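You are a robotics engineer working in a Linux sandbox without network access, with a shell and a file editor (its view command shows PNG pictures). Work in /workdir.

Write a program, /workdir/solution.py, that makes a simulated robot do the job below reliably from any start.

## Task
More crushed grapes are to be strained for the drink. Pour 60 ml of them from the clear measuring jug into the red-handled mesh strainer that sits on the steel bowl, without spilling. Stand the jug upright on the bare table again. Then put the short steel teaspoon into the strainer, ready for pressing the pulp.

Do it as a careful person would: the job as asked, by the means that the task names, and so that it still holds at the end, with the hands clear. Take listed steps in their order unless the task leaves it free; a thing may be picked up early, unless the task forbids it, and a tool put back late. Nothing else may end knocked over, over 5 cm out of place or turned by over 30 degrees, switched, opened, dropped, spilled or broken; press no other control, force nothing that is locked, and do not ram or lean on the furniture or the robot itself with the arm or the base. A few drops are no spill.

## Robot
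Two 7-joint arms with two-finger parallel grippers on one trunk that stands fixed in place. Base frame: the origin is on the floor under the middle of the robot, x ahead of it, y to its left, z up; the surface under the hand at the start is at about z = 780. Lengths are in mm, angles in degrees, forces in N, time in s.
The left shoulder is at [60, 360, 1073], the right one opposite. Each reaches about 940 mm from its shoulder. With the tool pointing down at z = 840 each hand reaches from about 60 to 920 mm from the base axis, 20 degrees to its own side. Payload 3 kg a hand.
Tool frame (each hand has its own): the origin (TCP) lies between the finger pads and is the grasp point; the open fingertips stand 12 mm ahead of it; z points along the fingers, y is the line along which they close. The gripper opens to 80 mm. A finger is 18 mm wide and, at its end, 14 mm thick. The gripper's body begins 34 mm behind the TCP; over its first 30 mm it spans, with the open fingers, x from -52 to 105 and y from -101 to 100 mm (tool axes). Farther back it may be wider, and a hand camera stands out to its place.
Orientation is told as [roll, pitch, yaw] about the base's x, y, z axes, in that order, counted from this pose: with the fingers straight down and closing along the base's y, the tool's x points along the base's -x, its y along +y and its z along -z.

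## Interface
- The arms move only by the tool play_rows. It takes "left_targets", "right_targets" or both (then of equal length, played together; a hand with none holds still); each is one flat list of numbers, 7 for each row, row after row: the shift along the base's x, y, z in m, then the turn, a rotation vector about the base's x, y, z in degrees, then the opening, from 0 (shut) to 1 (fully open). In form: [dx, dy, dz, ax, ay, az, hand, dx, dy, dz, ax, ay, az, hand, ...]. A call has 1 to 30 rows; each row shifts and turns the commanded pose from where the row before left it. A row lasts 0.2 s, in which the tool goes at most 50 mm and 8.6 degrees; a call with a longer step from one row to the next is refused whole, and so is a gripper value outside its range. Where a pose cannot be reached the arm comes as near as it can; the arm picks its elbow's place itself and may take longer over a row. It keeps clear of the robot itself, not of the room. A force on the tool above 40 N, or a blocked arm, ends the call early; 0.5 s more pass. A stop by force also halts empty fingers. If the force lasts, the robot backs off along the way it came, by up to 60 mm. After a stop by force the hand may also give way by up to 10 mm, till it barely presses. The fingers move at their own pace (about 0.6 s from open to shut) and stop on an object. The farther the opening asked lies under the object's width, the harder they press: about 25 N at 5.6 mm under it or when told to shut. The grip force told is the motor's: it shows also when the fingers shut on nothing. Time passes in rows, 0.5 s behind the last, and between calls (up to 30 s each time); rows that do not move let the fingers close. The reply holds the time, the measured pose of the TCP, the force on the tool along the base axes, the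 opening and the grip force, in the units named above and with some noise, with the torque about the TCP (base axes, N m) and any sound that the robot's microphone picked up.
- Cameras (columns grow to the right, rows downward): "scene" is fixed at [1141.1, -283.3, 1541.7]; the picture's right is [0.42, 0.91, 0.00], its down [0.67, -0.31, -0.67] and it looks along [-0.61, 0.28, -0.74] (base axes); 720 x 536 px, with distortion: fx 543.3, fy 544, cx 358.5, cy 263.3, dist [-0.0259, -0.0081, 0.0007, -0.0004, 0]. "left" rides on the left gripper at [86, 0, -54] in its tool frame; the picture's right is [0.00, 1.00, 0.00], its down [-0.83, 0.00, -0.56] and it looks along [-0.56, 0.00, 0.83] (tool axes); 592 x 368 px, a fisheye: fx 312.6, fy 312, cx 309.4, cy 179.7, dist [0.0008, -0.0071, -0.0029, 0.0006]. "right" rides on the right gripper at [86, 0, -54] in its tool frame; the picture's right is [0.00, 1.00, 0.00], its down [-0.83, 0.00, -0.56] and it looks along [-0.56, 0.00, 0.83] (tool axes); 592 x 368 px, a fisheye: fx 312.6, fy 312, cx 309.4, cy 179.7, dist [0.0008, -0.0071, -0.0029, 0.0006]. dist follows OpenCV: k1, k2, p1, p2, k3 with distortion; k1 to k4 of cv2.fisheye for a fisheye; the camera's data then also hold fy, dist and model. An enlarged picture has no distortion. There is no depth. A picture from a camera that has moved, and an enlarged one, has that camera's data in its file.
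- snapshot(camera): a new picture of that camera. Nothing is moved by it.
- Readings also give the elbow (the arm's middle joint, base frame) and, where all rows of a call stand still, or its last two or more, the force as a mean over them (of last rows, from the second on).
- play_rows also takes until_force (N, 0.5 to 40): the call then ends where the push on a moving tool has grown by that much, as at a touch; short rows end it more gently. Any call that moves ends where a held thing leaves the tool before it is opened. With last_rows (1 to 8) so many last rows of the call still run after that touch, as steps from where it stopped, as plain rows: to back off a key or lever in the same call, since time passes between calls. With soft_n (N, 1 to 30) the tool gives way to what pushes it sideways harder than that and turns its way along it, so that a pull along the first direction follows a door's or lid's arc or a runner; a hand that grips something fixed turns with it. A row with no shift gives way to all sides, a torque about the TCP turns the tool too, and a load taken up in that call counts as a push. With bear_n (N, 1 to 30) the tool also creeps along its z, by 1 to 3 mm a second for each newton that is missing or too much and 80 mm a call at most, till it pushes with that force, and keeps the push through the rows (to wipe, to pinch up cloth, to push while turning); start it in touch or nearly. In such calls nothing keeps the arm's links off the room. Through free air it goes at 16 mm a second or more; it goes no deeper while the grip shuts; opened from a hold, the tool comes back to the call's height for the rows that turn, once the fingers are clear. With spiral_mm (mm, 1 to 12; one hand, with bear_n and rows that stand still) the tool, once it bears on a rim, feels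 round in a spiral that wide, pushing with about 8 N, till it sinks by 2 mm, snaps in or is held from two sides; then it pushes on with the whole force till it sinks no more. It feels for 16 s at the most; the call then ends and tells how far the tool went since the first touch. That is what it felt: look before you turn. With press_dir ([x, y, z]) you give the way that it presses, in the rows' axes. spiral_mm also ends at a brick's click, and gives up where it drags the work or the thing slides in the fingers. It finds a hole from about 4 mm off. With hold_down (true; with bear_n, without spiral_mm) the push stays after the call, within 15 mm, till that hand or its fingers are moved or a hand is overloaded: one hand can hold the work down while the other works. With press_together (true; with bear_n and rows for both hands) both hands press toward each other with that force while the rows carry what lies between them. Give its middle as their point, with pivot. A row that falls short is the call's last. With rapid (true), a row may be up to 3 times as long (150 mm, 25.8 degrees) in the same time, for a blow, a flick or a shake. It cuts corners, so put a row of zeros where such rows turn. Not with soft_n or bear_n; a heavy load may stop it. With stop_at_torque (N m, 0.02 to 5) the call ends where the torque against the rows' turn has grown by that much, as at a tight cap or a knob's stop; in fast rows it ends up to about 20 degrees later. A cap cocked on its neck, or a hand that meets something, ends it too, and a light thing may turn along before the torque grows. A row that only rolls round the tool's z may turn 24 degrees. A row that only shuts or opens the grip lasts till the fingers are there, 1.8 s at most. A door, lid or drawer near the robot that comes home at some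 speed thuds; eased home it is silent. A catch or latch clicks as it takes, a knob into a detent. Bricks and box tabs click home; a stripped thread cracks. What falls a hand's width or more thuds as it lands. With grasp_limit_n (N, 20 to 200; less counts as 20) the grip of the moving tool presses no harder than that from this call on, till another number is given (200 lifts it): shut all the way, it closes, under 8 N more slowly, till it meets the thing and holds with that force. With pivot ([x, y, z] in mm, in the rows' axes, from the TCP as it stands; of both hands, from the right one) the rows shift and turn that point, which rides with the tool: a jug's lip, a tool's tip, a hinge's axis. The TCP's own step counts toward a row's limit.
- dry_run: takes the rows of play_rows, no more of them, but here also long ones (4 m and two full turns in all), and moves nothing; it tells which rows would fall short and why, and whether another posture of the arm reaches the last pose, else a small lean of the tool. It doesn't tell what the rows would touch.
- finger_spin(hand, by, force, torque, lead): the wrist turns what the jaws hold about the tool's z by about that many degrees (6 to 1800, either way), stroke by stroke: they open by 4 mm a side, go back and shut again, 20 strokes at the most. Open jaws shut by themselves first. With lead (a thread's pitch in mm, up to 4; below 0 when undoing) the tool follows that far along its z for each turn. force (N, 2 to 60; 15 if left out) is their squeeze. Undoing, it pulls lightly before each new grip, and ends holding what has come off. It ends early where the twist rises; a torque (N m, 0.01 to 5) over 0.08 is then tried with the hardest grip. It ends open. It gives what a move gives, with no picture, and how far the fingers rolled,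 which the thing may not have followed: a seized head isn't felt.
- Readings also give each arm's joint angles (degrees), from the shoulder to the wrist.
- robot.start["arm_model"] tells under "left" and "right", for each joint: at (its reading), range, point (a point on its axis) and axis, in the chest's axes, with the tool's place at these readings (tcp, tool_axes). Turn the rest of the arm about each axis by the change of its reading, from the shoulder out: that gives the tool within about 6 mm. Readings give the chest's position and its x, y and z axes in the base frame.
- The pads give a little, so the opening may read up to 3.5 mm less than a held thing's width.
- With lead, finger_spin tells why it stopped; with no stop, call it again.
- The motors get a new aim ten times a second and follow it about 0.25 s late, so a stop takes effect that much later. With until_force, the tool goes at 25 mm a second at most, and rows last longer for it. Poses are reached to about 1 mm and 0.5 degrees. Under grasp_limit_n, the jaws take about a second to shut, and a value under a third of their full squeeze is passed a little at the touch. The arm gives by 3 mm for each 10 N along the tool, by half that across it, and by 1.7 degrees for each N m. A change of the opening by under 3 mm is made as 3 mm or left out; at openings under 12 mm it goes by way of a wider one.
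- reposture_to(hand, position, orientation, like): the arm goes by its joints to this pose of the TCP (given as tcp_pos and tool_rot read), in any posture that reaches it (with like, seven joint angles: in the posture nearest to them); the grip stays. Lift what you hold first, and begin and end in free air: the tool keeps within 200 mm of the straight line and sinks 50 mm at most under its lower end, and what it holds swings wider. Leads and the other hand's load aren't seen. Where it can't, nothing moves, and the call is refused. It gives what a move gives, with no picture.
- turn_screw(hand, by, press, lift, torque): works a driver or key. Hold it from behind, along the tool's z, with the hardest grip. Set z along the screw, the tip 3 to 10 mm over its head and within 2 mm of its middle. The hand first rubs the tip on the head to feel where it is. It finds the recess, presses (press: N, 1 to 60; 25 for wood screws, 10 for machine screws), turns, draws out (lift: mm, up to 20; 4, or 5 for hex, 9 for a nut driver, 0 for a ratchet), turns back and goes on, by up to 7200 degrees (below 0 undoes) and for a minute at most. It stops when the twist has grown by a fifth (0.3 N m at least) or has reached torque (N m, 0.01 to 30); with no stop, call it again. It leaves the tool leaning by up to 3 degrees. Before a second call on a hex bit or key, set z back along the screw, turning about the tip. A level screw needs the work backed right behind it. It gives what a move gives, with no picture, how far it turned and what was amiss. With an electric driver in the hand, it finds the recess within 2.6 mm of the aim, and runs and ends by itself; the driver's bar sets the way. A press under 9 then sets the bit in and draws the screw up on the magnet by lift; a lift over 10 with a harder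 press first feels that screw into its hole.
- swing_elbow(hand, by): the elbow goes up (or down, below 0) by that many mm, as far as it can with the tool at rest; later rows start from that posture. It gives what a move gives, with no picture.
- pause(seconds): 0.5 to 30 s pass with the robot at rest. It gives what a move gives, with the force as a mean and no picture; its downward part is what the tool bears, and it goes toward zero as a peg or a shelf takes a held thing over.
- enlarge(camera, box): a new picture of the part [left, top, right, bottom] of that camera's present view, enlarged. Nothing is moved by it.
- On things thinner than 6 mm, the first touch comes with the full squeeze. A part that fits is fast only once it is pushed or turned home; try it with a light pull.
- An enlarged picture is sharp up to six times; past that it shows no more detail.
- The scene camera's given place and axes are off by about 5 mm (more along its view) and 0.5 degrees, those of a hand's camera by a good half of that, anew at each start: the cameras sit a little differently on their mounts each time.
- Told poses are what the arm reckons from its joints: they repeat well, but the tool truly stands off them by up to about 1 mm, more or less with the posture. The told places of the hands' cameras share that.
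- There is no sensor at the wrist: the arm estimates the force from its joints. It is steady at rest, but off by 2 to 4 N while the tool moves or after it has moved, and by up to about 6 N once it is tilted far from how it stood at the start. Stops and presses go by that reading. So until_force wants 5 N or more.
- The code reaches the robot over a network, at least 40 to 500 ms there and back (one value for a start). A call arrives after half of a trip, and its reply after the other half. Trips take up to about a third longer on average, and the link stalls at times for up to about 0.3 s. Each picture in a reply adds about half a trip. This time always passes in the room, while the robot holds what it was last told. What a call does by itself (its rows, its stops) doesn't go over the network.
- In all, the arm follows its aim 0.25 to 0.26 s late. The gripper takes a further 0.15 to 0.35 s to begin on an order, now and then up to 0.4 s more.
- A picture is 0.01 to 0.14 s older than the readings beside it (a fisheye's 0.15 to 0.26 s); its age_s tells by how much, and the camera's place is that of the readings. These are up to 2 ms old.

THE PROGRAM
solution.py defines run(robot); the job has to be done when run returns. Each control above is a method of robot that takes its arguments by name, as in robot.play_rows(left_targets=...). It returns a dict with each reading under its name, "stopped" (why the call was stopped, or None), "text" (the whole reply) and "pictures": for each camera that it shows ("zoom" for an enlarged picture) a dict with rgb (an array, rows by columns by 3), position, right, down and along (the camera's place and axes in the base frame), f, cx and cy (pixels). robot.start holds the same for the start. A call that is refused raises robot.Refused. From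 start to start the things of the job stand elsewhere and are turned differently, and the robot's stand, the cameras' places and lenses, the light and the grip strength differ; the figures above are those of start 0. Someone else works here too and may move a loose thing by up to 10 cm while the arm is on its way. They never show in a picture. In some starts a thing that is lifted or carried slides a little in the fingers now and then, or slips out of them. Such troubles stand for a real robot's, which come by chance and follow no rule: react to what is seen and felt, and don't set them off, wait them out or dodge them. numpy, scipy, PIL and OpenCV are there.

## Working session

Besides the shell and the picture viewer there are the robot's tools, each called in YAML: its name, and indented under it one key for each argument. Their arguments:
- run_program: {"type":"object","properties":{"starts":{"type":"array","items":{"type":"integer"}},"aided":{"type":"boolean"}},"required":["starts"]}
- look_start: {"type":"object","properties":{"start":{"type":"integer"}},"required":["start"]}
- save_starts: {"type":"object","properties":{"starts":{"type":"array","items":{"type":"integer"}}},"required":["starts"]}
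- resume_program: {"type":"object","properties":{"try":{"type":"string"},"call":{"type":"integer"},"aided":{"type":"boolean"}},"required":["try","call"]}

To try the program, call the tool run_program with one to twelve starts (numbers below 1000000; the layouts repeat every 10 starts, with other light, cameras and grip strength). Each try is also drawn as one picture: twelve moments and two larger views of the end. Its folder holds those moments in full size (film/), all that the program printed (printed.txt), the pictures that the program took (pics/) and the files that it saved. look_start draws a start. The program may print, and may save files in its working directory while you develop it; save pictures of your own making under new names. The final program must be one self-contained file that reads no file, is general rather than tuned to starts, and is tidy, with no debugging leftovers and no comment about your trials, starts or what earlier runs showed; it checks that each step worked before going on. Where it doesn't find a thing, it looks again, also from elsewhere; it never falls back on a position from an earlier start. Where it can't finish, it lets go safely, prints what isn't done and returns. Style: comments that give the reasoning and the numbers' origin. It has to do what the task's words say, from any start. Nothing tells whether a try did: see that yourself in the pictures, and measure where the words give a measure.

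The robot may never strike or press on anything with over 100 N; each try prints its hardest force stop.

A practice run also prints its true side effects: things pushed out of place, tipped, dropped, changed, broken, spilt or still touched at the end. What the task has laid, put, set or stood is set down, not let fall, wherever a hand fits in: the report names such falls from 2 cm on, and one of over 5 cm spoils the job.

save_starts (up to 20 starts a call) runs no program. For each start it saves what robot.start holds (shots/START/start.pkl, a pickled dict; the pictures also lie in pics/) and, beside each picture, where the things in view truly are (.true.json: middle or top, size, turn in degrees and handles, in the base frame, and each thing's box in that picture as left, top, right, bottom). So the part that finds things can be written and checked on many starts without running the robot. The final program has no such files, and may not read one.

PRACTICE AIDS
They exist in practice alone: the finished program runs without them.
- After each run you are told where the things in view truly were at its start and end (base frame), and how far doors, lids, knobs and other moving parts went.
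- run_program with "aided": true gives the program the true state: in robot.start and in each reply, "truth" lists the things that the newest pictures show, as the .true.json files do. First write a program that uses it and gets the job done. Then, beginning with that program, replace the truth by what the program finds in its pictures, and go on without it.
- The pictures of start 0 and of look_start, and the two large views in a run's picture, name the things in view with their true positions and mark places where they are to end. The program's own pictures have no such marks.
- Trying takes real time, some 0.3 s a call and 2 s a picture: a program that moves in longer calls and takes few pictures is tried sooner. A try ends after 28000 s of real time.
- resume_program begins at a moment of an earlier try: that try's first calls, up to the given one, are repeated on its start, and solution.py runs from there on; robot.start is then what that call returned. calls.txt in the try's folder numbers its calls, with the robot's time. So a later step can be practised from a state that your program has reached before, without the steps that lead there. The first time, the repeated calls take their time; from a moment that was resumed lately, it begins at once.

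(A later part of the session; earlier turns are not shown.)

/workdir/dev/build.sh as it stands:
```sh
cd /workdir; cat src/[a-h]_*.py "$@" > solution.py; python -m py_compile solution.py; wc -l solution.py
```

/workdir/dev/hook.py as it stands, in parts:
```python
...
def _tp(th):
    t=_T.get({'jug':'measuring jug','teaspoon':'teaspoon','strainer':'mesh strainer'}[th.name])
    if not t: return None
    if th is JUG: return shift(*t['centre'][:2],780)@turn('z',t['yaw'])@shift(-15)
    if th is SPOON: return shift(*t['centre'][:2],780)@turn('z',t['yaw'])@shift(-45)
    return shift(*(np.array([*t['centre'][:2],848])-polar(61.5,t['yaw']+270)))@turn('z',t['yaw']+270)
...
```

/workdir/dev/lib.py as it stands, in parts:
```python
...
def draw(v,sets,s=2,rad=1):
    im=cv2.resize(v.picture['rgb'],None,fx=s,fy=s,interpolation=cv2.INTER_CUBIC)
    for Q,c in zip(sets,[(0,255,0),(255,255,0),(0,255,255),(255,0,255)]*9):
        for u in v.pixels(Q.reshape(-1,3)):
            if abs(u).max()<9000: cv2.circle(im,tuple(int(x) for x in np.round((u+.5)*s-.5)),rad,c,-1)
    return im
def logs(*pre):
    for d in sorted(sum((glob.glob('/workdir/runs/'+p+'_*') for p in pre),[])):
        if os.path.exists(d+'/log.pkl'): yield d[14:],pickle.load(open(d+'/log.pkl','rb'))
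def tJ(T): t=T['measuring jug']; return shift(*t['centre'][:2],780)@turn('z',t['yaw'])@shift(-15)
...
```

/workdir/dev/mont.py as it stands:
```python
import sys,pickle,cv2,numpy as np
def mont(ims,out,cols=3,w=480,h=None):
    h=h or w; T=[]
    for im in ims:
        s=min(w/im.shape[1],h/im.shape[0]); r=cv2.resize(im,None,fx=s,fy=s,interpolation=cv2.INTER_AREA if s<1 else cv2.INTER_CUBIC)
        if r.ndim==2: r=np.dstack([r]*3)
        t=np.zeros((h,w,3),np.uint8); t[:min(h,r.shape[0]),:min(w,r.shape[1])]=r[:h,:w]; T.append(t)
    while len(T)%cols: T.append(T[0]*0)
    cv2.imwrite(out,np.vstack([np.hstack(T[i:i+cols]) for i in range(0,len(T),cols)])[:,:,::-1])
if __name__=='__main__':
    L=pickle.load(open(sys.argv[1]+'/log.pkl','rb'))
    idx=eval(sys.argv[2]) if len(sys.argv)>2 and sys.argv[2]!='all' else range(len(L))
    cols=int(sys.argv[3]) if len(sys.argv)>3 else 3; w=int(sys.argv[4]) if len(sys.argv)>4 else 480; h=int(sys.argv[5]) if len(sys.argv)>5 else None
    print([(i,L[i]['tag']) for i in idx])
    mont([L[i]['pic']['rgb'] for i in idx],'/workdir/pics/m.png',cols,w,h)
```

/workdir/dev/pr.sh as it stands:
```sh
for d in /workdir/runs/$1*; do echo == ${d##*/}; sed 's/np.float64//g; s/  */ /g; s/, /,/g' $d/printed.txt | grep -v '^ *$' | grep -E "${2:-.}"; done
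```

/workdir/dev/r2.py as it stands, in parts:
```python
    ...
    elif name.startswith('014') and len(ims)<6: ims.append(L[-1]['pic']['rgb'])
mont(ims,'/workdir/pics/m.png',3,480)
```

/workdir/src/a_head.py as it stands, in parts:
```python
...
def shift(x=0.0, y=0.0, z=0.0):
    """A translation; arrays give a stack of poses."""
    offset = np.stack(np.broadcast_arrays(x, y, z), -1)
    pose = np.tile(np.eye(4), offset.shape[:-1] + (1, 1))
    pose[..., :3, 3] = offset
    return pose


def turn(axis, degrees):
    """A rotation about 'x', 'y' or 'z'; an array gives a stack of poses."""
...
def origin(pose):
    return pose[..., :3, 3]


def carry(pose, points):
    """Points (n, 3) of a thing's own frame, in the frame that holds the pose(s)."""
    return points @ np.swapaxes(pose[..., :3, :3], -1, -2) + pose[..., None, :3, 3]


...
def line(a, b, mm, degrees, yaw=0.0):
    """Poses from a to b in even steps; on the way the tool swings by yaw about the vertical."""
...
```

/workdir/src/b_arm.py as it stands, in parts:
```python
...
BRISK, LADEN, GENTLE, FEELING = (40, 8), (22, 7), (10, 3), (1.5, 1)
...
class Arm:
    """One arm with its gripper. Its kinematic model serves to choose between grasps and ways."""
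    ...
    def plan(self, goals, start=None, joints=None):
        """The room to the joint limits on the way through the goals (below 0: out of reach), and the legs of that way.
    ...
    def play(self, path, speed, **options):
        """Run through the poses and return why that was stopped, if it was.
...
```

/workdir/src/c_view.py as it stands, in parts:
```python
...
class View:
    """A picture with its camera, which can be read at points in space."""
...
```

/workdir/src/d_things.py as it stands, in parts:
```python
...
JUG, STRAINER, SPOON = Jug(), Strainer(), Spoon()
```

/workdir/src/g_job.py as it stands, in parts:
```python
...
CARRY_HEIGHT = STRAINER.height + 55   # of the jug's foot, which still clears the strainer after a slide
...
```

run_program:
  starts: [118,124,126,129]
  aided: true

```text
start 118: the program ran to its end; ended at 91 s after 42 calls; force stops 0; side effects: none; picture: runs/017_start118/film.png
truly, at the start (base frame, mm): measuring jug middle [411.0, 384.0, 852.0], turned -52.0 degrees; mesh strainer middle [693.0, 71.0, 830.0], turned -112.0 degrees; dark wooden table top [770.0, 50.0, 780.0], turned -90.0 degrees; teaspoon middle [498.0, 149.0, 784.0], turned 75.0 degrees; ice cube middle [640.0, -267.0, 792.0], turned 102.0 degrees; ice cube middle [614.0, -289.0, 792.0], turned -104.0 degrees; ice cube middle [656.0, -296.0, 792.0], turned 146.0 degrees; ribbed glass middle [790.0, -285.0, 838.0], turned -90.0 degrees; ice cube middle [690.0, -301.0, 792.0], turned 3.0 degrees; ice dish middle [645.0, -315.0, 798.0], turned -90.0 degrees; ice cube middle [603.0, -317.0, 792.0], turned 148.0 degrees; ice cube middle [645.0, -328.0, 792.0], turned 132.0 degrees; steel bowl middle [745.0, 48.0, 812.0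], turned -90.0 degrees; ice cube middle [683.0, -340.0, 792.0], turned -3.0 degrees; ice cube middle [616.0, -352.0, 792.0], turned 147.0 degrees; ice cube middle [651.0, -361.0, 792.0], turned -140.0 degrees
truly, at the end (base frame, mm): measuring jug middle [694.0, 649.0, 870.0], turned -73.0 degrees; mesh strainer middle [693.0, 71.0, 830.0], turned -112.0 degrees; dark wooden table top [770.0, 50.0, 780.0], turned -90.0 degrees; teaspoon middle [498.0, 149.0, 784.0], turned 75.0 degrees; kitchen scale tare button middle [594.0, 615.0, 799.0], slid to -0.0 (shut 0.0, open 2.0); kitchen scale middle [680.0, 670.0, 789.0], turned -90.0 degrees; black grape middle [650.0, 471.0, 790.0], turned 12.0 degrees; black grape middle [628.0, 457.0, 790.0], turned 144.0 degrees; black grape middle [610.0, 441.0, 791.0], turned 67.0 degrees; black grape middle [682.0, 467.0, 791.0], turned -5.0 degrees; black grape middle [655.0, 445.0, 790.0], turned -19.0 degrees; black grape middle [615.0, 414.0, 790.0], turned -174.0 degrees; grape dish middle [660.0, 425.0, 798.0], turned -90.0 degrees; black grape middle [701.0, 448.0, 790.0], turned -170.0 degrees; black grape middle [680.0, 431.0, 791.0], turned -44.0 degrees; black grape middle [657.0, 418.0, 791.0], turned 119.0 degrees
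truly, parts that move: left table drawer slides from 0 (shut) to 320 (open) mm: 0 at the start, 0 to 0 on the way, 0 at the end; kitchen scale tare button slides from 0 (shut) to 2 (open) mm: -0 at the start, -0 to -0 on the way, -0 at the end

start 124: the program ran to its end; ended at 16 s after 12 calls; force stops 0; side effects: none; picture: runs/017_start124/film.png
truly, at the start (base frame, mm): measuring jug middle [466.0, 187.0, 852.0], turned -101.0 degrees; mesh strainer middle [743.0, 71.0, 830.0], turned -112.0 degrees; teaspoon middle [462.0, -296.0, 784.0], turned 176.0 degrees; ice cube middle [664.0, -289.0, 792.0], turned -104.0 degrees; ice cube middle [690.0, -267.0, 792.0], turned 102.0 degrees; ice cube middle [653.0, -317.0, 792.0], turned 148.0 degrees; ice cube middle [706.0, -296.0, 792.0], turned 146.0 degrees; ice dish middle [695.0, -315.0, 798.0], turned -90.0 degrees; ice cube middle [695.0, -328.0, 792.0], turned 132.0 degrees; ice cube middle [666.0, -352.0, 792.0], turned 147.0 degrees; ice cube middle [740.0, -301.0, 792.0], turned 3.0 degrees; ice cube middle [701.0, -361.0, 792.0], turned -140.0 degrees; ice cube middle [733.0, -340.0, 792.0], turned -3.0 degrees; ribbed glass middle [840.0, -285.0, 838.0], turned -90.0 degrees; black grape middle [674.0, 390.0, 791.0], turned -83.0 degrees; black grape middle [665.0, 414.0, 790.0], turned -174.0 degrees
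truly, at the end (base frame, mm): measuring jug middle [466.0, 187.0, 852.0], turned -101.0 degrees; mesh strainer middle [743.0, 71.0, 830.0], turned -112.0 degrees; teaspoon middle [462.0, -296.0, 784.0], turned 176.0 degrees; black grape middle [674.0, 390.0, 791.0], turned -83.0 degrees; left table drawer middle [557.0, 360.0, 679.0], slid to 0.0 (shut 0.0, open 320.0); black grape middle [665.0, 414.0, 790.0], turned -174.0 degrees; black grape middle [706.0, 385.0, 791.0], turned 39.0 degrees; black grape middle [660.0, 441.0, 791.0], turned 67.0 degrees
truly, parts that move: left table drawer slides from 0 (shut) to 320 (open) mm: 0 at the start, 0 to 0 on the way, 0 at the end

start 126: the program ran to its end; ended at 58 s after 29 calls; force stops 0; side effects: none; picture: runs/017_start126/film.png
truly, at the start (base frame, mm): measuring jug middle [386.0, 79.0, 852.0], turned 73.0 degrees; mesh strainer middle [693.0, 71.0, 830.0], turned -112.0 degrees; dark wooden table top [770.0, 50.0, 780.0], turned -90.0 degrees; teaspoon middle [493.0, -186.0, 784.0], turned -174.0 degrees; ice cube middle [640.0, -267.0, 792.0], turned 102.0 degrees; ice cube middle [614.0, -289.0, 792.0], turned -104.0 degrees; ice cube middle [656.0, -296.0, 792.0], turned 146.0 degrees; ice cube middle [603.0, -317.0, 792.0], turned 148.0 degrees; ice dish middle [645.0, -315.0, 798.0], turned -90.0 degrees; ice cube middle [690.0, -301.0, 792.0], turned 3.0 degrees; ice cube middle [645.0, -328.0, 792.0], turned 132.0 degrees; ribbed glass middle [790.0, -285.0, 838.0], turned -90.0 degrees; ice cube middle [616.0, -352.0, 792.0], turned 147.0 degrees; ice cube middle [683.0, -340.0, 792.0], turned -3.0 degrees; ice cube middle [651.0, -361.0, 792.0], turned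 -140.0 degrees; black grape middle [624.0, 390.0, 791.0], turned -83.0 degrees
truly, at the end (base frame, mm): measuring jug middle [648.0, 618.0, 871.0], turned -67.0 degrees; mesh strainer middle [693.0, 71.0, 830.0], turned -112.0 degrees; dark wooden table top [770.0, 50.0, 780.0], turned -90.0 degrees; teaspoon middle [493.0, -186.0, 784.0], turned -174.0 degrees; kitchen scale tare button middle [594.0, 615.0, 798.0], slid to 1.1 (shut 0.0, open 2.0); kitchen scale middle [680.0, 670.0, 789.0], turned -90.0 degrees; black grape middle [650.0, 471.0, 790.0], turned 12.0 degrees; black grape middle [628.0, 457.0, 790.0], turned 144.0 degrees; black grape middle [682.0, 467.0, 791.0], turned -5.0 degrees; black grape middle [610.0, 441.0, 791.0], turned 67.0 degrees; black grape middle [655.0, 445.0, 790.0], turned -19.0 degrees; black grape middle [701.0, 448.0, 790.0], turned -170.0 degrees; grape dish middle [660.0, 425.0, 798.0], turned -90.0 degrees; black grape middle [680.0, 431.0, 791.0], turned -44.0 degrees; black grape middle [615.0, 414.0, 790.0], turned -174.0 degrees; black grape middle [657.0, 418.0, 791.0], turned 119.0 degrees
truly, parts that move: kitchen scale tare button slides from 0 (shut) to 2 (open) mm: -0 at the start, -0 to 1.1 on the way, 1.1 at the end

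start 129: the program ran to its end; ended at 50 s after 28 calls; force stops 0; side effects: none; picture: runs/017_start129/film.png
truly, at the start (base frame, mm): measuring jug middle [452.0, 318.0, 852.0], turned 50.0 degrees; mesh strainer middle [743.0, 71.0, 830.0], turned -112.0 degrees; teaspoon middle [450.0, -279.0, 784.0], turned 167.0 degrees; black grape middle [674.0, 390.0, 791.0], turned -83.0 degrees; black grape middle [665.0, 414.0, 790.0], turned -174.0 degrees; black grape middle [706.0, 385.0, 791.0], turned 39.0 degrees; black grape middle [660.0, 441.0, 791.0], turned 67.0 degrees; black grape middle [707.0, 418.0, 791.0], turned 119.0 degrees; ice cube middle [664.0, -289.0, 792.0], turned -104.0 degrees; grape dish middle [710.0, 425.0, 798.0], turned -90.0 degrees; ice cube middle [690.0, -267.0, 792.0], turned 102.0 degrees; black grape middle [678.0, 457.0, 790.0], turned 144.0 degrees; black grape middle [744.0, 381.0, 791.0], turned -145.0 degrees; ice cube middle [653.0, -317.0, 792.0], turned 148.0 degrees; black grape middle [736.0, 403.0, 790.0], turned -62.0 degrees; black grape middle [705.0, 445.0, 790.0], turned -19.0 degrees
truly, at the end (base frame, mm): measuring jug middle [752.0, 657.0, 870.0], turned -80.0 degrees; mesh strainer middle [743.0, 71.0, 830.0], turned -112.0 degrees; dark wooden table top [820.0, 50.0, 780.0], turned -90.0 degrees; teaspoon middle [450.0, -279.0, 784.0], turned 167.0 degrees; kitchen scale tare button middle [644.0, 615.0, 799.0], slid to -0.0 (shut 0.0, open 2.0); kitchen scale middle [730.0, 670.0, 789.0], turned -90.0 degrees; black grape middle [700.0, 471.0, 790.0], turned 12.0 degrees; black grape middle [678.0, 457.0, 790.0], turned 144.0 degrees; black grape middle [732.0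, 467.0, 791.0], turned -5.0 degrees; black grape middle [660.0, 441.0, 791.0], turned 67.0 degrees; black grape middle [705.0, 445.0, 790.0], turned -19.0 degrees; black grape middle [751.0, 448.0, 790.0], turned -170.0 degrees; grape dish middle [710.0, 425.0, 798.0], turned -90.0 degrees; black grape middle [665.0, 414.0, 790.0], turned -174.0 degrees; black grape middle [730.0, 431.0, 791.0], turned -44.0 degrees; black grape middle [707.0, 418.0, 791.0], turned 119.0 degrees
truly, parts that move: left table drawer slides from 0 (shut) to 320 (open) mm: 0 at the start, 0 to 0 on the way, 0 at the end; kitchen scale tare button slides from 0 (shut) to 2 (open) mm: -0 at the start, -0 to -0 on the way, -0 at the end
```

```bash
cd /workdir; bash dev/pr.sh 017 | grep -v '\^\^' | cut -c1-220
```

```text
== 017_start118
#4 fit 3 strainer left 0.56 [752,47,162] err [-3,0,4]
#4 fit 4 strainer right 0.52 [761,51,-73] err [-9,-7,129]
#4 fit 5 strainer scene 0.60 [743,46,162] err [6,5,4]
#4 fit 6 jug left 0.62 [400,395,-52] err [-1,-2,0]
#4 fit 7 teaspoon left 0.60 [488,105,75] err [0,-2,0]
#4 fit 8 teaspoon right 0.75 [488,101,75] err [-4,-2,0]
#4 plan_pour room 1 z 117 heading 85
#4 plan_pour room 8 z 117 heading 85
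#23 fit 9 jug left 0.58 [401,391,-51] err [4,-4,1]
#28 fit 10 jug left 0.36 [401,391,-46] err [3,-4,6]
#36 match 11 0.04 [8,-1,13] 3.2
#46 plan_pour room 8 z 117 heading 85
#50 fit 12 jug left 0.87 [398,387,-5] err [-2,-5,1]
#54 fit 13 jug left 0.69 [400,387,-8] err [-1,-5,-2]
#63 match 14 0.79 [3,-5,-7] 4.3
#65 match 15 0.78 [0,0,0] 4.3
#74 match 16 0.69 [1,0,0] 4.3
#77 match 17 0.69 [-1,2,1] 4.3
#79 stop stopped in row 21 (left hand): the force on the tool changed by as muc [666.7,612.9,915.9] [0.4,2.9,-1.0] 4.3
#88 stop go stopped in row 4 (left hand): the arm was blocked (hand on something o [553.6,654.4,1023.9] [1.2,-0.3,-0.3] 30.2
Traceback (most recent call last):
 File "solution.py",line 1112,in run
 try: _main(_R(robot))
 File "solution.py",line 1131,in _main
 job.take_jug(job.left,grasp); _weigh(job,robot,'w0'); job.return_jug()
 File "solution.py",line 1124,in _weigh
 arm.move(shift(SC[0]-120,SC[1],1030)@DOWN); v=job.kitchen.close_up('left',np.array([SC[0]-80,SC[1],800]),60)
 File "solution.py",line 213,in move
 self.go(sum(self.plan(goals)[1],[]),speed)
 File "solution.py",line 210,in go
 raise Setback(f'the {self.name} hand did not get to its place ({stopped or "out of reach"})')
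<run_path>.Setback: the left hand did not get to its place (stopped in row 4 (left hand): the arm was blocked (hand on something outside); the commanded pose is now the measured one)
#91 real 128 pics 18
== 017_start124
#4 fit 3 strainer left 0.67 [793,58,162] err [10,-7,4]
#4 fit 4 jug left 0.40 [471,204,-82] err [-2,2,19]
#4 fit 5 jug right 0.58 [466,202,-100] err [0,-3,1]
#4 fit 6 teaspoon right 0.63 [500,-299,177] err [7,0,1]
#4 plan_pour room 8 z 117 heading 88
#16 fit 7 jug left 0.35 [472,200,-82] err [2,3,19]
Traceback (most recent call last):
 File "solution.py",line 1112,in run
 try: _main(_R(robot))
 File "solution.py",line 1131,in _main
 job.take_jug(job.left,grasp); _weigh(job,robot,'w0'); job.return_jug()
 File "solution.py",line 838,in take_jug
 jug = self.kitchen.confirm(JUG,[arm.name])
 File "solution.py",line 612,in confirm
 raise Setback(f'the {thing.name} has moved')
<run_path>.Setback: the jug has moved
#16 real 28 pics 8
== 017_start126
#4 fit 3 strainer left 0.77 [750,57,162] err [4,-9,4]
#4 fit 4 jug left 0.62 [386,67,73] err [3,-4,0]
#4 fit 5 teaspoon right 0.70 [532,-188,-175] err [6,6,-1]
#4 plan_pour room 8 z 117 heading 86
#23 fit 6 jug left 0.93 [379,65,74] err [0,3,1]
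#26 fit 7 jug left 0.82 [379,65,74] err [0,3,1]
#34 match 8 0.88 [1,1,3] 3.9
#36 match 9 0.88 [0,0,0] 3.9
#47 match 10 0.35 [3,45,-13] 2.8
#49 match 11 0.34 [8,37,-15] 2.8
#51 stop stopped in row 4 (left hand): the force on the tool changed by as much [683.1,617.2,979.6] [-0.2,0.5,-2.2] 2.8
#56 stop go stopped in row 4 (left hand): the arm was blocked; the commanded pose [602.4,648.3,1036.3] [-0.2,1.8,1.5] 29.8
Traceback (most recent call last):
 File "solution.py",line 1112,in run
 try: _main(_R(robot))
 File "solution.py",line 1131,in _main
 job.take_jug(job.left,grasp); _weigh(job,robot,'w0'); job.return_jug()
 File "solution.py",line 1124,in _weigh
 arm.move(shift(SC[0]-120,SC[1],1030)@DOWN); v=job.kitchen.close_up('left',np.array([SC[0]-80,SC[1],800]),60)
 File "solution.py",line 213,in move
 self.go(sum(self.plan(goals)[1],[]),speed)
 File "solution.py",line 210,in go
 raise Setback(f'the {self.name} hand did not get to its place ({stopped or "out of reach"})')
<run_path>.Setback: the left hand did not get to its place (stopped in row 4 (left hand): the arm was blocked; the commanded pose is now the measured one)
#58 real 125 pics 12
== 017_start129
#4 fit 3 strainer left 0.62 [801,53,163] err [1,-5,5]
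#4 fit 4 jug left 0.52 [442,306,51] err [0,0,1]
#4 fit 5 teaspoon right 0.63 [492,-288,167] err [2,0,0]
#4 plan_pour room 8 z 117 heading 88
#16 fit 6 jug left 0.85 [443,306,51] err [0,-1,1]
#19 fit 7 jug left 0.67 [444,308,49] err [2,0,-1]
#26 match 8 0.89 [-1,-2,-2] 2.9
#28 match 9 0.89 [0,0,0] 2.9
#36 match 10 0.82 [0,1,0] 2.9
#39 match 11 0.82 [0,1,0] 2.9
#40 stop stopped in row 21 (left hand): the force on the tool changed by as muc [725.9,620.7,915.6] [-1.3,0.1,-2.0] 2.9
#49 stop go stopped in row 4 (left hand): the arm was blocked; the commanded pose [623.7,662.9,1022.6] [-0.6,-1.5,0.3] 29.8
Traceback (most recent call last):
 File "solution.py",line 1112,in run
 try: _main(_R(robot))
 File "solution.py",line 1131,in _main
 job.take_jug(job.left,grasp); _weigh(job,robot,'w0'); job.return_jug()
 File "solution.py",line 1124,in _weigh
 arm.move(shift(SC[0]-120,SC[1],1030)@DOWN); v=job.kitchen.close_up('left',np.array([SC[0]-80,SC[1],800]),60)
 File "solution.py",line 213,in move
 self.go(sum(self.plan(goals)[1],[]),speed)
 File "solution.py",line 210,in go
 raise Setback(f'the {self.name} hand did not get to its place ({stopped or "out of reach"})')
<run_path>.Setback: the left hand did not get to its place (stopped in row 4 (left hand): the arm was blocked; the commanded pose is now the measured one)
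#50 real 78 pics 12
```

View /workdir/runs/017_start126/film.png

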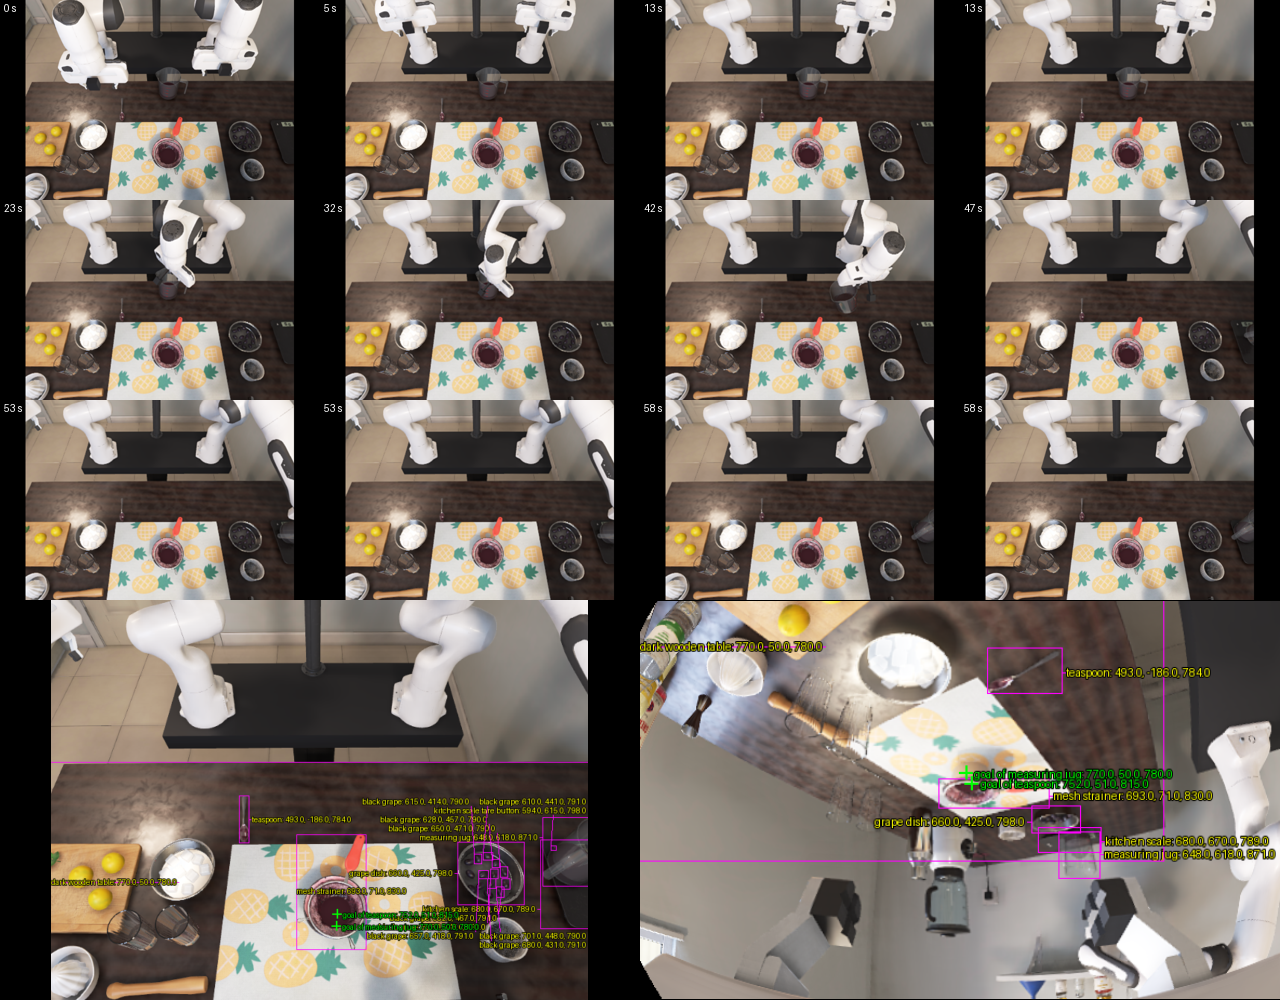

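```bash
cd /workdir/dev && cat > sh.py <<'E'
from lib import *
# usage: sh.py cols w run:idx,idx ...
ims=[]
for a in sys.argv[3:]:
    r,ii=a.split(':'); d=glob.glob('/workdir/runs/'+r.replace('_','_start'))[0]; L=pickle.load(open(d+'/log.pkl','rb'))
    for i in ii.split(','):
        raw=i.endswith('r'); e=L[int(i.rstrip('r'))]; v=View(e['pic']); sets=[]
        if 'fit' in e and not raw:
            P=e['fit'][2][1]; sets=[carry(P,c[0]) for c in {'jug':(JUG.rim,JUG.handle,JUG.scale),'strainer':(STRAINER.mouth,STRAINER.grip),'teaspoon':(SPOON.bowl,SPOON.handle)}[e['fit'][0]]]
        ims.append(draw(v,sets,1))
w=int(sys.argv[2]); h=int(w*max(min(1,i.shape[0]/i.shape[1]) for i in ims))
mont(ims,'/workdir/pics/m.png',int(sys.argv[1]),w,h)
E
python sh.py 3 520 017_124:4r,7r,5r 017_126:9,10,11 017_118:3,4,5
```

```text
(no output)
```

View /workdir/pics/m.png

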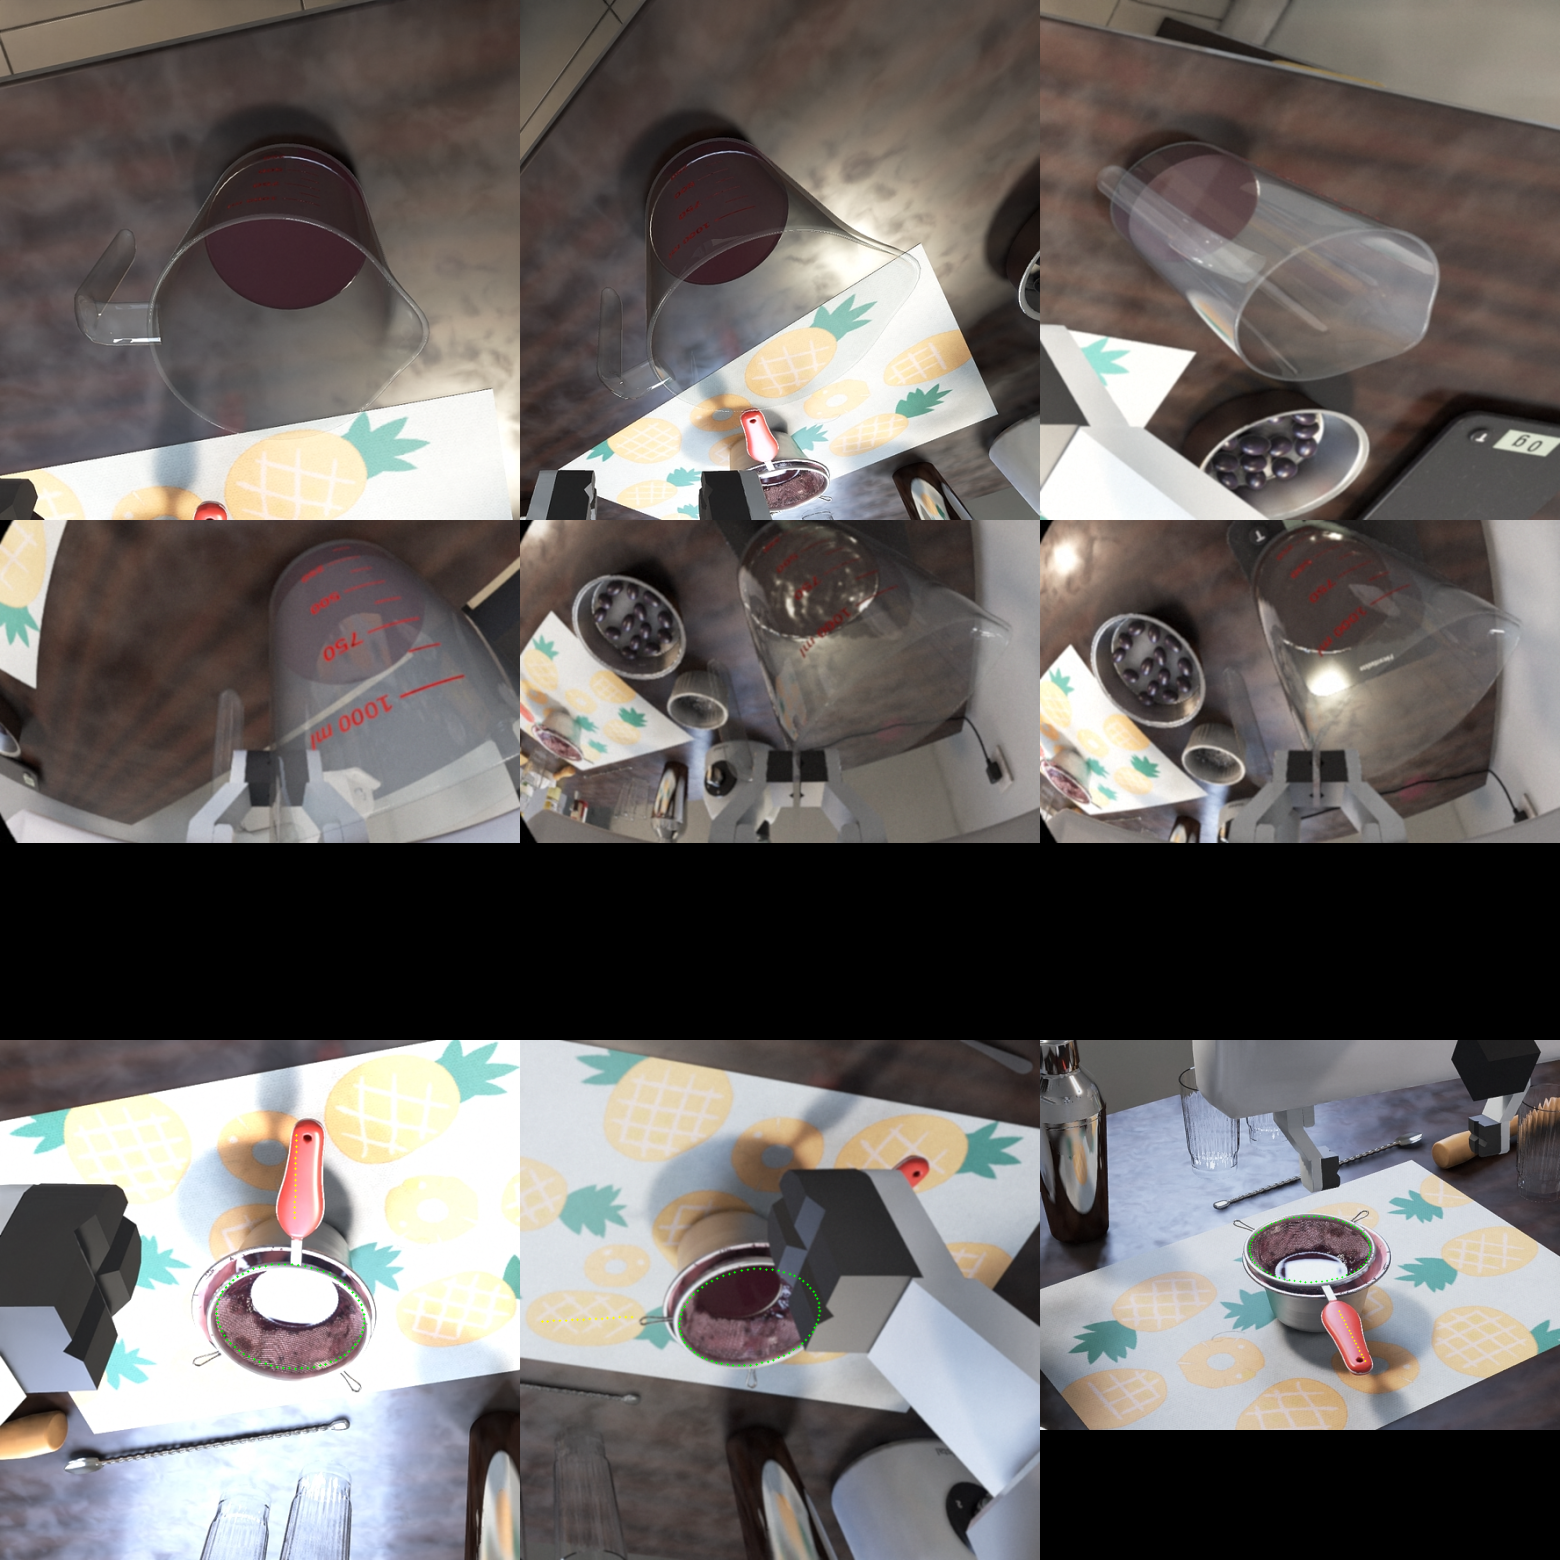

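```bash
cd /workdir/dev && cat > r5.py <<'E'
from lib import *
for name,L in logs(*sys.argv[1:]):
    G0=None; last=None; out=[]
    for i,e in enumerate(L):
        T=e['truth']
        if 'measuring jug' not in T: continue
        if i==0: pass
        P=e.get('pose'); 
        if P is None: print(e.keys()); break
        P=P['left']
        if isinstance(P,tuple): M=np.eye(4); M[:3,:3]=P[1]; M[:3,3]=P[0]; P=M
        c=carry(inv(P),np.array([T['measuring jug']['centre']],float))[0]
        if norm(c)>135: last=None; continue
        if last is None or norm(c-last)>4: out.append('%.0fs %s %s'%(e['time'],e['tag'][-22:],c.round().astype(int).tolist())); last=c
    print(name,' | '.join(out))
E
python r5.py 013 014 016 017; ls ../runs/017_start126/film; cat ../runs/017_start126/calls.txt | cut -c1-150 | tail -14; head -c 1500 ../runs/004_start4/printed.txt; ls
```

```text
013_start0 16s jug hover2 [13, 42, 108] | 21s jug shut [12, 41, 53] | 25s jug lift [18, 40, 73] | 31s jug 45 [21, 39, 77] | 51s pool 88 [21, 43, 75] | 86s bare2 [23, 39, 77]
014_start1 13s jug hover2 [13, 41, 107] | 18s jug shut [12, 41, 53] | 21s jug lift [18, 39, 69]
014_start16 18s jug hover2 [12, 41, 109] | 24s jug shut [11, 41, 52]
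014_start2 14s jug hover2 [3, 42, 110] | 19s jug shut [3, 41, 53]
014_start3 21s jug hover2 [13, 41, 108] | 27s jug shut [11, 40, 53] | 31s jug lift [18, 39, 66] | 72s pool 94 [24, 41, 64] | 102s jug back [30, 40, 76]
014_start5 20s jug hover2 [13, 42, 107] | 26s jug shut [11, 40, 53]
014_start8 12s jug hover2 [3, 42, 110] | 17s jug shut [3, 40, 54]
016_start107 20s spot.close_up.snapshot [1, 44, 108] | 26s init__._match.snapshot [1, 41, 50]
016_start108 20s spot.close_up.snapshot [15, 42, 106] | 44s spot.close_up.snapshot [16, 42, 106] | 69s spot.close_up.snapshot [16, 42, 106] | 95s spot.close_up.snapshot [15, 42, 106] | 122s spot.close_up.snapshot [15, 41, 106] | 147s spot.close_up.snapshot [16, 41, 106] | 171s spot.close_up.snapshot [16, 43, 105] | 196s spot.close_up.snapshot [17, 41, 106]
017_start118 28s spot.close_up.snapshot [14, 42, 107] | 36s init__._match.snapshot [18, 40, 46] | 54s spot.close_up.snapshot [-3, 42, 110] | 63s init__._match.snapshot [0, 42, 49]
017_start124 
017_start126 26s spot.close_up.snapshot [4, 39, 109] | 34s init__._match.snapshot [4, 39, 48] | 47s track._match.snapshot [16, 16, 95] | 49s track._match.snapshot [11, 14, 96]
017_start129 19s spot.close_up.snapshot [2, 42, 109] | 26s init__._match.snapshot [0, 41, 48]
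00_0s.png
01_5s.png
02_13s.png
03_13s.png
04_23s.png
05_32s.png
06_42s.png
07_47s.png
08_53s.png
09_53s.png
10_58s.png
11_58s.png
16 34.1 s play_rows
17 34.4 s snapshot
18 35.6 s play_rows
19 35.9 s snapshot
20 41.6 s play_rows
21 47.0 s play_rows
22 47.2 s snapshot
23 49.3 s play_rows
24 49.6 s snapshot
25 51.0 s play_rows
26 52.7 s play_rows
27 54.9 s play_rows
28 56.5 s play_rows
29 58.2 s play_rows
 t 7.5 F [-0.2, 0.2, 2.8] T [-0.06, -0.25, 0.41] w 47.9 0.1 | [466.0, 187.0, 852.0] -101.0 0 [[450.0, 108.0, 860.0]] []
time: 9.9
left_tcp_pos: [449.7, 500.5, 1150.3]
left_tool_rot: [0.0, 0.0, 0.0]
left_ft_force: [-0.1, 1.0, -0.9]
left_mean force: [-0.02, 1.04, -0.91]
left_ft_torque: [-0.01, 0.04, -0.05]
left_gripper_width: 79.9
left_gripper_force: 0.1
left_joint angles: [-5.7, -26.7, -12.0, 133.3, -5.6, 73.0, -14.8]
left_elbow: [-10.9, 370.0, 1391.9]
right_tcp_pos: [451.4, 115.4, 905.6]
right_tool_rot: [0.1, -40.1, 78.9]
right_ft_force: [2.0, 0.4, 2.9]
right_mean force: [1.73, 0.52, 2.74]
right_ft_torque: [-0.15, 0.05, 0.48]
right_gripper_width: 22.1
right_gripper_force: 21.9
right_joint angles: [43.3, 20.2, 10.4, 123.2, 88.8, 13.5, -111.3]
right_elbow: [184.9, -222.0, 1341.8]
right joints allow a turn about the tool's z of: [230.0, -90.0]
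chest position: [-0.1, 0.0, 1073.0]
chest axes: [[1.0, 0.0, 0.0], [0.0, 1.0, 0.0], [0.0, 0.0, 1.0]]
 t 9.9 F [2.0, 0.4, 2.9] T [-0.15, 0.05, 0.48] w 22.1 21.9 | [466.0, 187.0, 852.0] -101.0 0 [[450.0, 108.0, 860.0]] []
 t 12.0 F [1.7, 0.1, -2.0] T [-0.23, -0.16, 0.07] w 21.8 22.3 | [463.0, 174.0, 868.0] -101.0 12 [[448.0, 98.0, 891.0]] []
 t 12.0 F [1.7, 0.1, -2.0] T [-0.23, -0.16, 0.07] w 21.8 22.3 | [463.0, 174.0, 868.0] -101.0 12 [[448.0, 98.0, 891.0]] []
 t 14.8 F [1.7, -0.6, -1.6] T [-0.29, -0.17, 0.12] w 21.8 22.3 | [463.0, 175.0, 948.0] -101.0 12 [[448.0, 99.0, 971.0]] []
 t 14.8 F [1.7, -0.6, -1.6] T [-0.29, -0.17, 0.12] w 21.8 22.base.py
build.sh
c_view_old.py
d1.py
e1.py
e2.py
e3.py
e4.py
e5.py
e6.py
e7.py
e8.py
e9.py
ed.py
hook.py
k1.py
k2.py
k3.py
k4.py
k5.py
k6.py
lib.py
mont.py
mt.py
p1.py
p2.py
pr.sh
q1.py
q10.py
q11.py
q12.py
q13.py
q2.py
q3.py
q4.py
q5.py
q6.py
q7.py
q8.py
q9.py
r1.py
r2.py
r3.py
r4.py
r5.py
rect.py
s1.py
s2.py
s3.py
s4.py
s5.py
s6.py
sh.py
v1.py
weigh.py
```

```bash
cd /workdir && cat > dev/x1.py <<'E'

def run(robot):
    rd=dict(robot.start); arm=Arm(robot,'left',rd); arm.opening=0
    def tj():
        t=rd.get('truth') or []; t=t.get('things',t) if isinstance(t,dict) else t
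        _T.update({x['name']:x for x in t}); return _T['measuring jug']
    tj(); J=_tp(JUG); g=inv(J)@arm.pose
    place=shift(750-52,57+619,CARRY_HEIGHT)@turn('z',-80)
    lift,way=arm.plan([shift(z=CARRY_HEIGHT-780)@arm.pose,place@g])[1]
    P=line(arm.pose,lift[-1],*GENTLE)
    for w in way: P+=line(P[-1],w,*LADEN)
    for k in range(0,len(P),3):
        s=arm.play(P[k:k+3],(50,8.6)); t=tj()
        print(rd['time'],origin(arm.pose).round(),carry(inv(arm.pose),np.array([t['centre']]))[0].round(),arm.width,rd['left_gripper_force'],s)
    print(rd['text'][-600:])
E
bash dev/build.sh dev/hook.py dev/x1.py
```

```text
1130 solution.py
```

resume_program:
  try: "017_start126"
  call: 19
  aided: true

```text
start 126: the program ran to its end; ended at 58 s after 16 calls; force stops 0; side effects: measuring jug is still touched; picture: runs/018_start126/film.png
truly, at the start (base frame, mm): measuring jug middle [386.0, 79.0, 852.0], turned 73.0 degrees; mesh strainer middle [693.0, 71.0, 830.0], turned -112.0 degrees; dark wooden table top [770.0, 50.0, 780.0], turned -90.0 degrees; teaspoon middle [493.0, -186.0, 784.0], turned -174.0 degrees; ice cube middle [640.0, -267.0, 792.0], turned 102.0 degrees; ice cube middle [614.0, -289.0, 792.0], turned -104.0 degrees; ice cube middle [656.0, -296.0, 792.0], turned 146.0 degrees; ice cube middle [603.0, -317.0, 792.0], turned 148.0 degrees; ice dish middle [645.0, -315.0, 798.0], turned -90.0 degrees; ice cube middle [690.0, -301.0, 792.0], turned 3.0 degrees; ice cube middle [645.0, -328.0, 792.0], turned 132.0 degrees; ribbed glass middle [790.0, -285.0, 838.0], turned -90.0 degrees; ice cube middle [616.0, -352.0, 792.0], turned 147.0 degrees; ice cube middle [683.0, -340.0, 792.0], turned -3.0 degrees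; ice cube middle [651.0, -361.0, 792.0], turned -140.0 degrees; black grape middle [624.0, 390.0, 791.0], turned -83.0 degrees
truly, at the end (base frame, mm): measuring jug middle [702.0, 659.0, 939.0], turned -77.0 degrees; mesh strainer middle [693.0, 71.0, 830.0], turned -112.0 degrees; dark wooden table top [770.0, 50.0, 780.0], turned -90.0 degrees; teaspoon middle [493.0, -186.0, 784.0], turned -174.0 degrees; kitchen scale middle [680.0, 670.0, 789.0], turned -90.0 degrees; kitchen scale tare button middle [594.0, 615.0, 799.0], slid to -0.0 (shut 0.0, open 2.0); black grape middle [650.0, 471.0, 790.0], turned 12.0 degrees; black grape middle [682.0, 467.0, 791.0], turned -5.0 degrees; black grape middle [628.0, 457.0, 790.0], turned 144.0 degrees; black grape middle [701.0, 448.0, 790.0], turned -170.0 degrees; black grape middle [655.0, 445.0, 790.0], turned -19.0 degrees; black grape middle [680.0, 431.0, 791.0], turned -44.0 degrees; black grape middle [610.0, 441.0, 791.0], turned 67.0 degrees; grape dish middle [660.0, 425.0, 798.0], turned -90.0 degrees; black grape middle [657.0, 418.0, 791.0], turned 119.0 degrees; black grape middle [707.0, 419.0, 790.0], turned 50.0 degrees
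truly, parts that move: kitchen scale tare button slides from 0 (shut) to 2 (open) mm: -0 at the start, -0 to -0 on the way, -0 at the end
37.4 [422. 103. 926.] [ 4. 38. 50.] 3.8 34.5 None
38.8 [422. 103. 955.] [10. 18. 82.] 7.5 23.9 None
40.2 [421. 102. 984.] [ 8. 39. 83.] 2.9 34.1 None
41.5 [ 422.  103. 1012.] [ 9. 36. 85.] 2.8 34.0 None
42.9 [ 437.  134. 1020.] [ 9. 35. 85.] 2.8 33.7 None
44.3 [ 461.  181. 1021.] [ 9. 36. 85.] 2.8 33.8 None
45.7 [ 485.  229. 1022.] [10. 35. 85.] 2.8 33.6 None
47.1 [ 508.  276. 1021.] [ 9. 35. 84.] 2.8 34.2 None
48.5 [ 531.  323. 1021.] [ 9. 36. 84.] 2.8 33.9 None
49.8 [ 555.  371. 1021.] [10. 36. 85.] 2.8 33.8 None
51.2 [ 579.  419. 1021.] [ 9. 36. 85.] 2.8 34.1 None
52.7 [ 601.  464. 1022.] [ 9. 35. 85.] 2.8 34.3 None
54.1 [ 626.  513. 1021.] [10. 36. 85.] 2.8 34.2 None
55.5 [ 648.  561. 1021.] [ 9. 36. 85.] 2.8 34.4 None
56.9 [ 672.  607. 1022.] [10. 36. 85.] 2.8 34.3 None
57.9 [ 680.  624. 1022.] [ 9. 35. 85.] 2.8 34.1 None
2.8
left_gripper_force: 34.1
left_joint angles: [20.1, 27.8, -50.8, 102.3, 35.1, 52.8, -66.9]
left_elbow: [264.1, 352.9, 1328.1]
right_tcp_pos: [413.9, -474.2, 1216.5]
right_tool_rot: [0.2, -28.5, 57.6]
right_ft_force: [-0.5, -1.2, 1.2]
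right_ft_torque: [-0.14, 0.05, -0.1]
right_gripper_width: 80.0
right_gripper_force: 0.1
right_joint angles: [24.6, -51.7, -39.5, 136.2, -4.6, 74.6, -63.0]
right_elbow: [-108.1, -494.0, 1318.9]
left joints allow a turn about the tool's z of: [150.0, -200.0]
chest position: [-0.1, 0.0, 1072.8]
chest axes: [[1.0, 0.0, 0.0001], [0.0, 1.0, 0.0], [-0.0001, 0.0, 1.0]]
```

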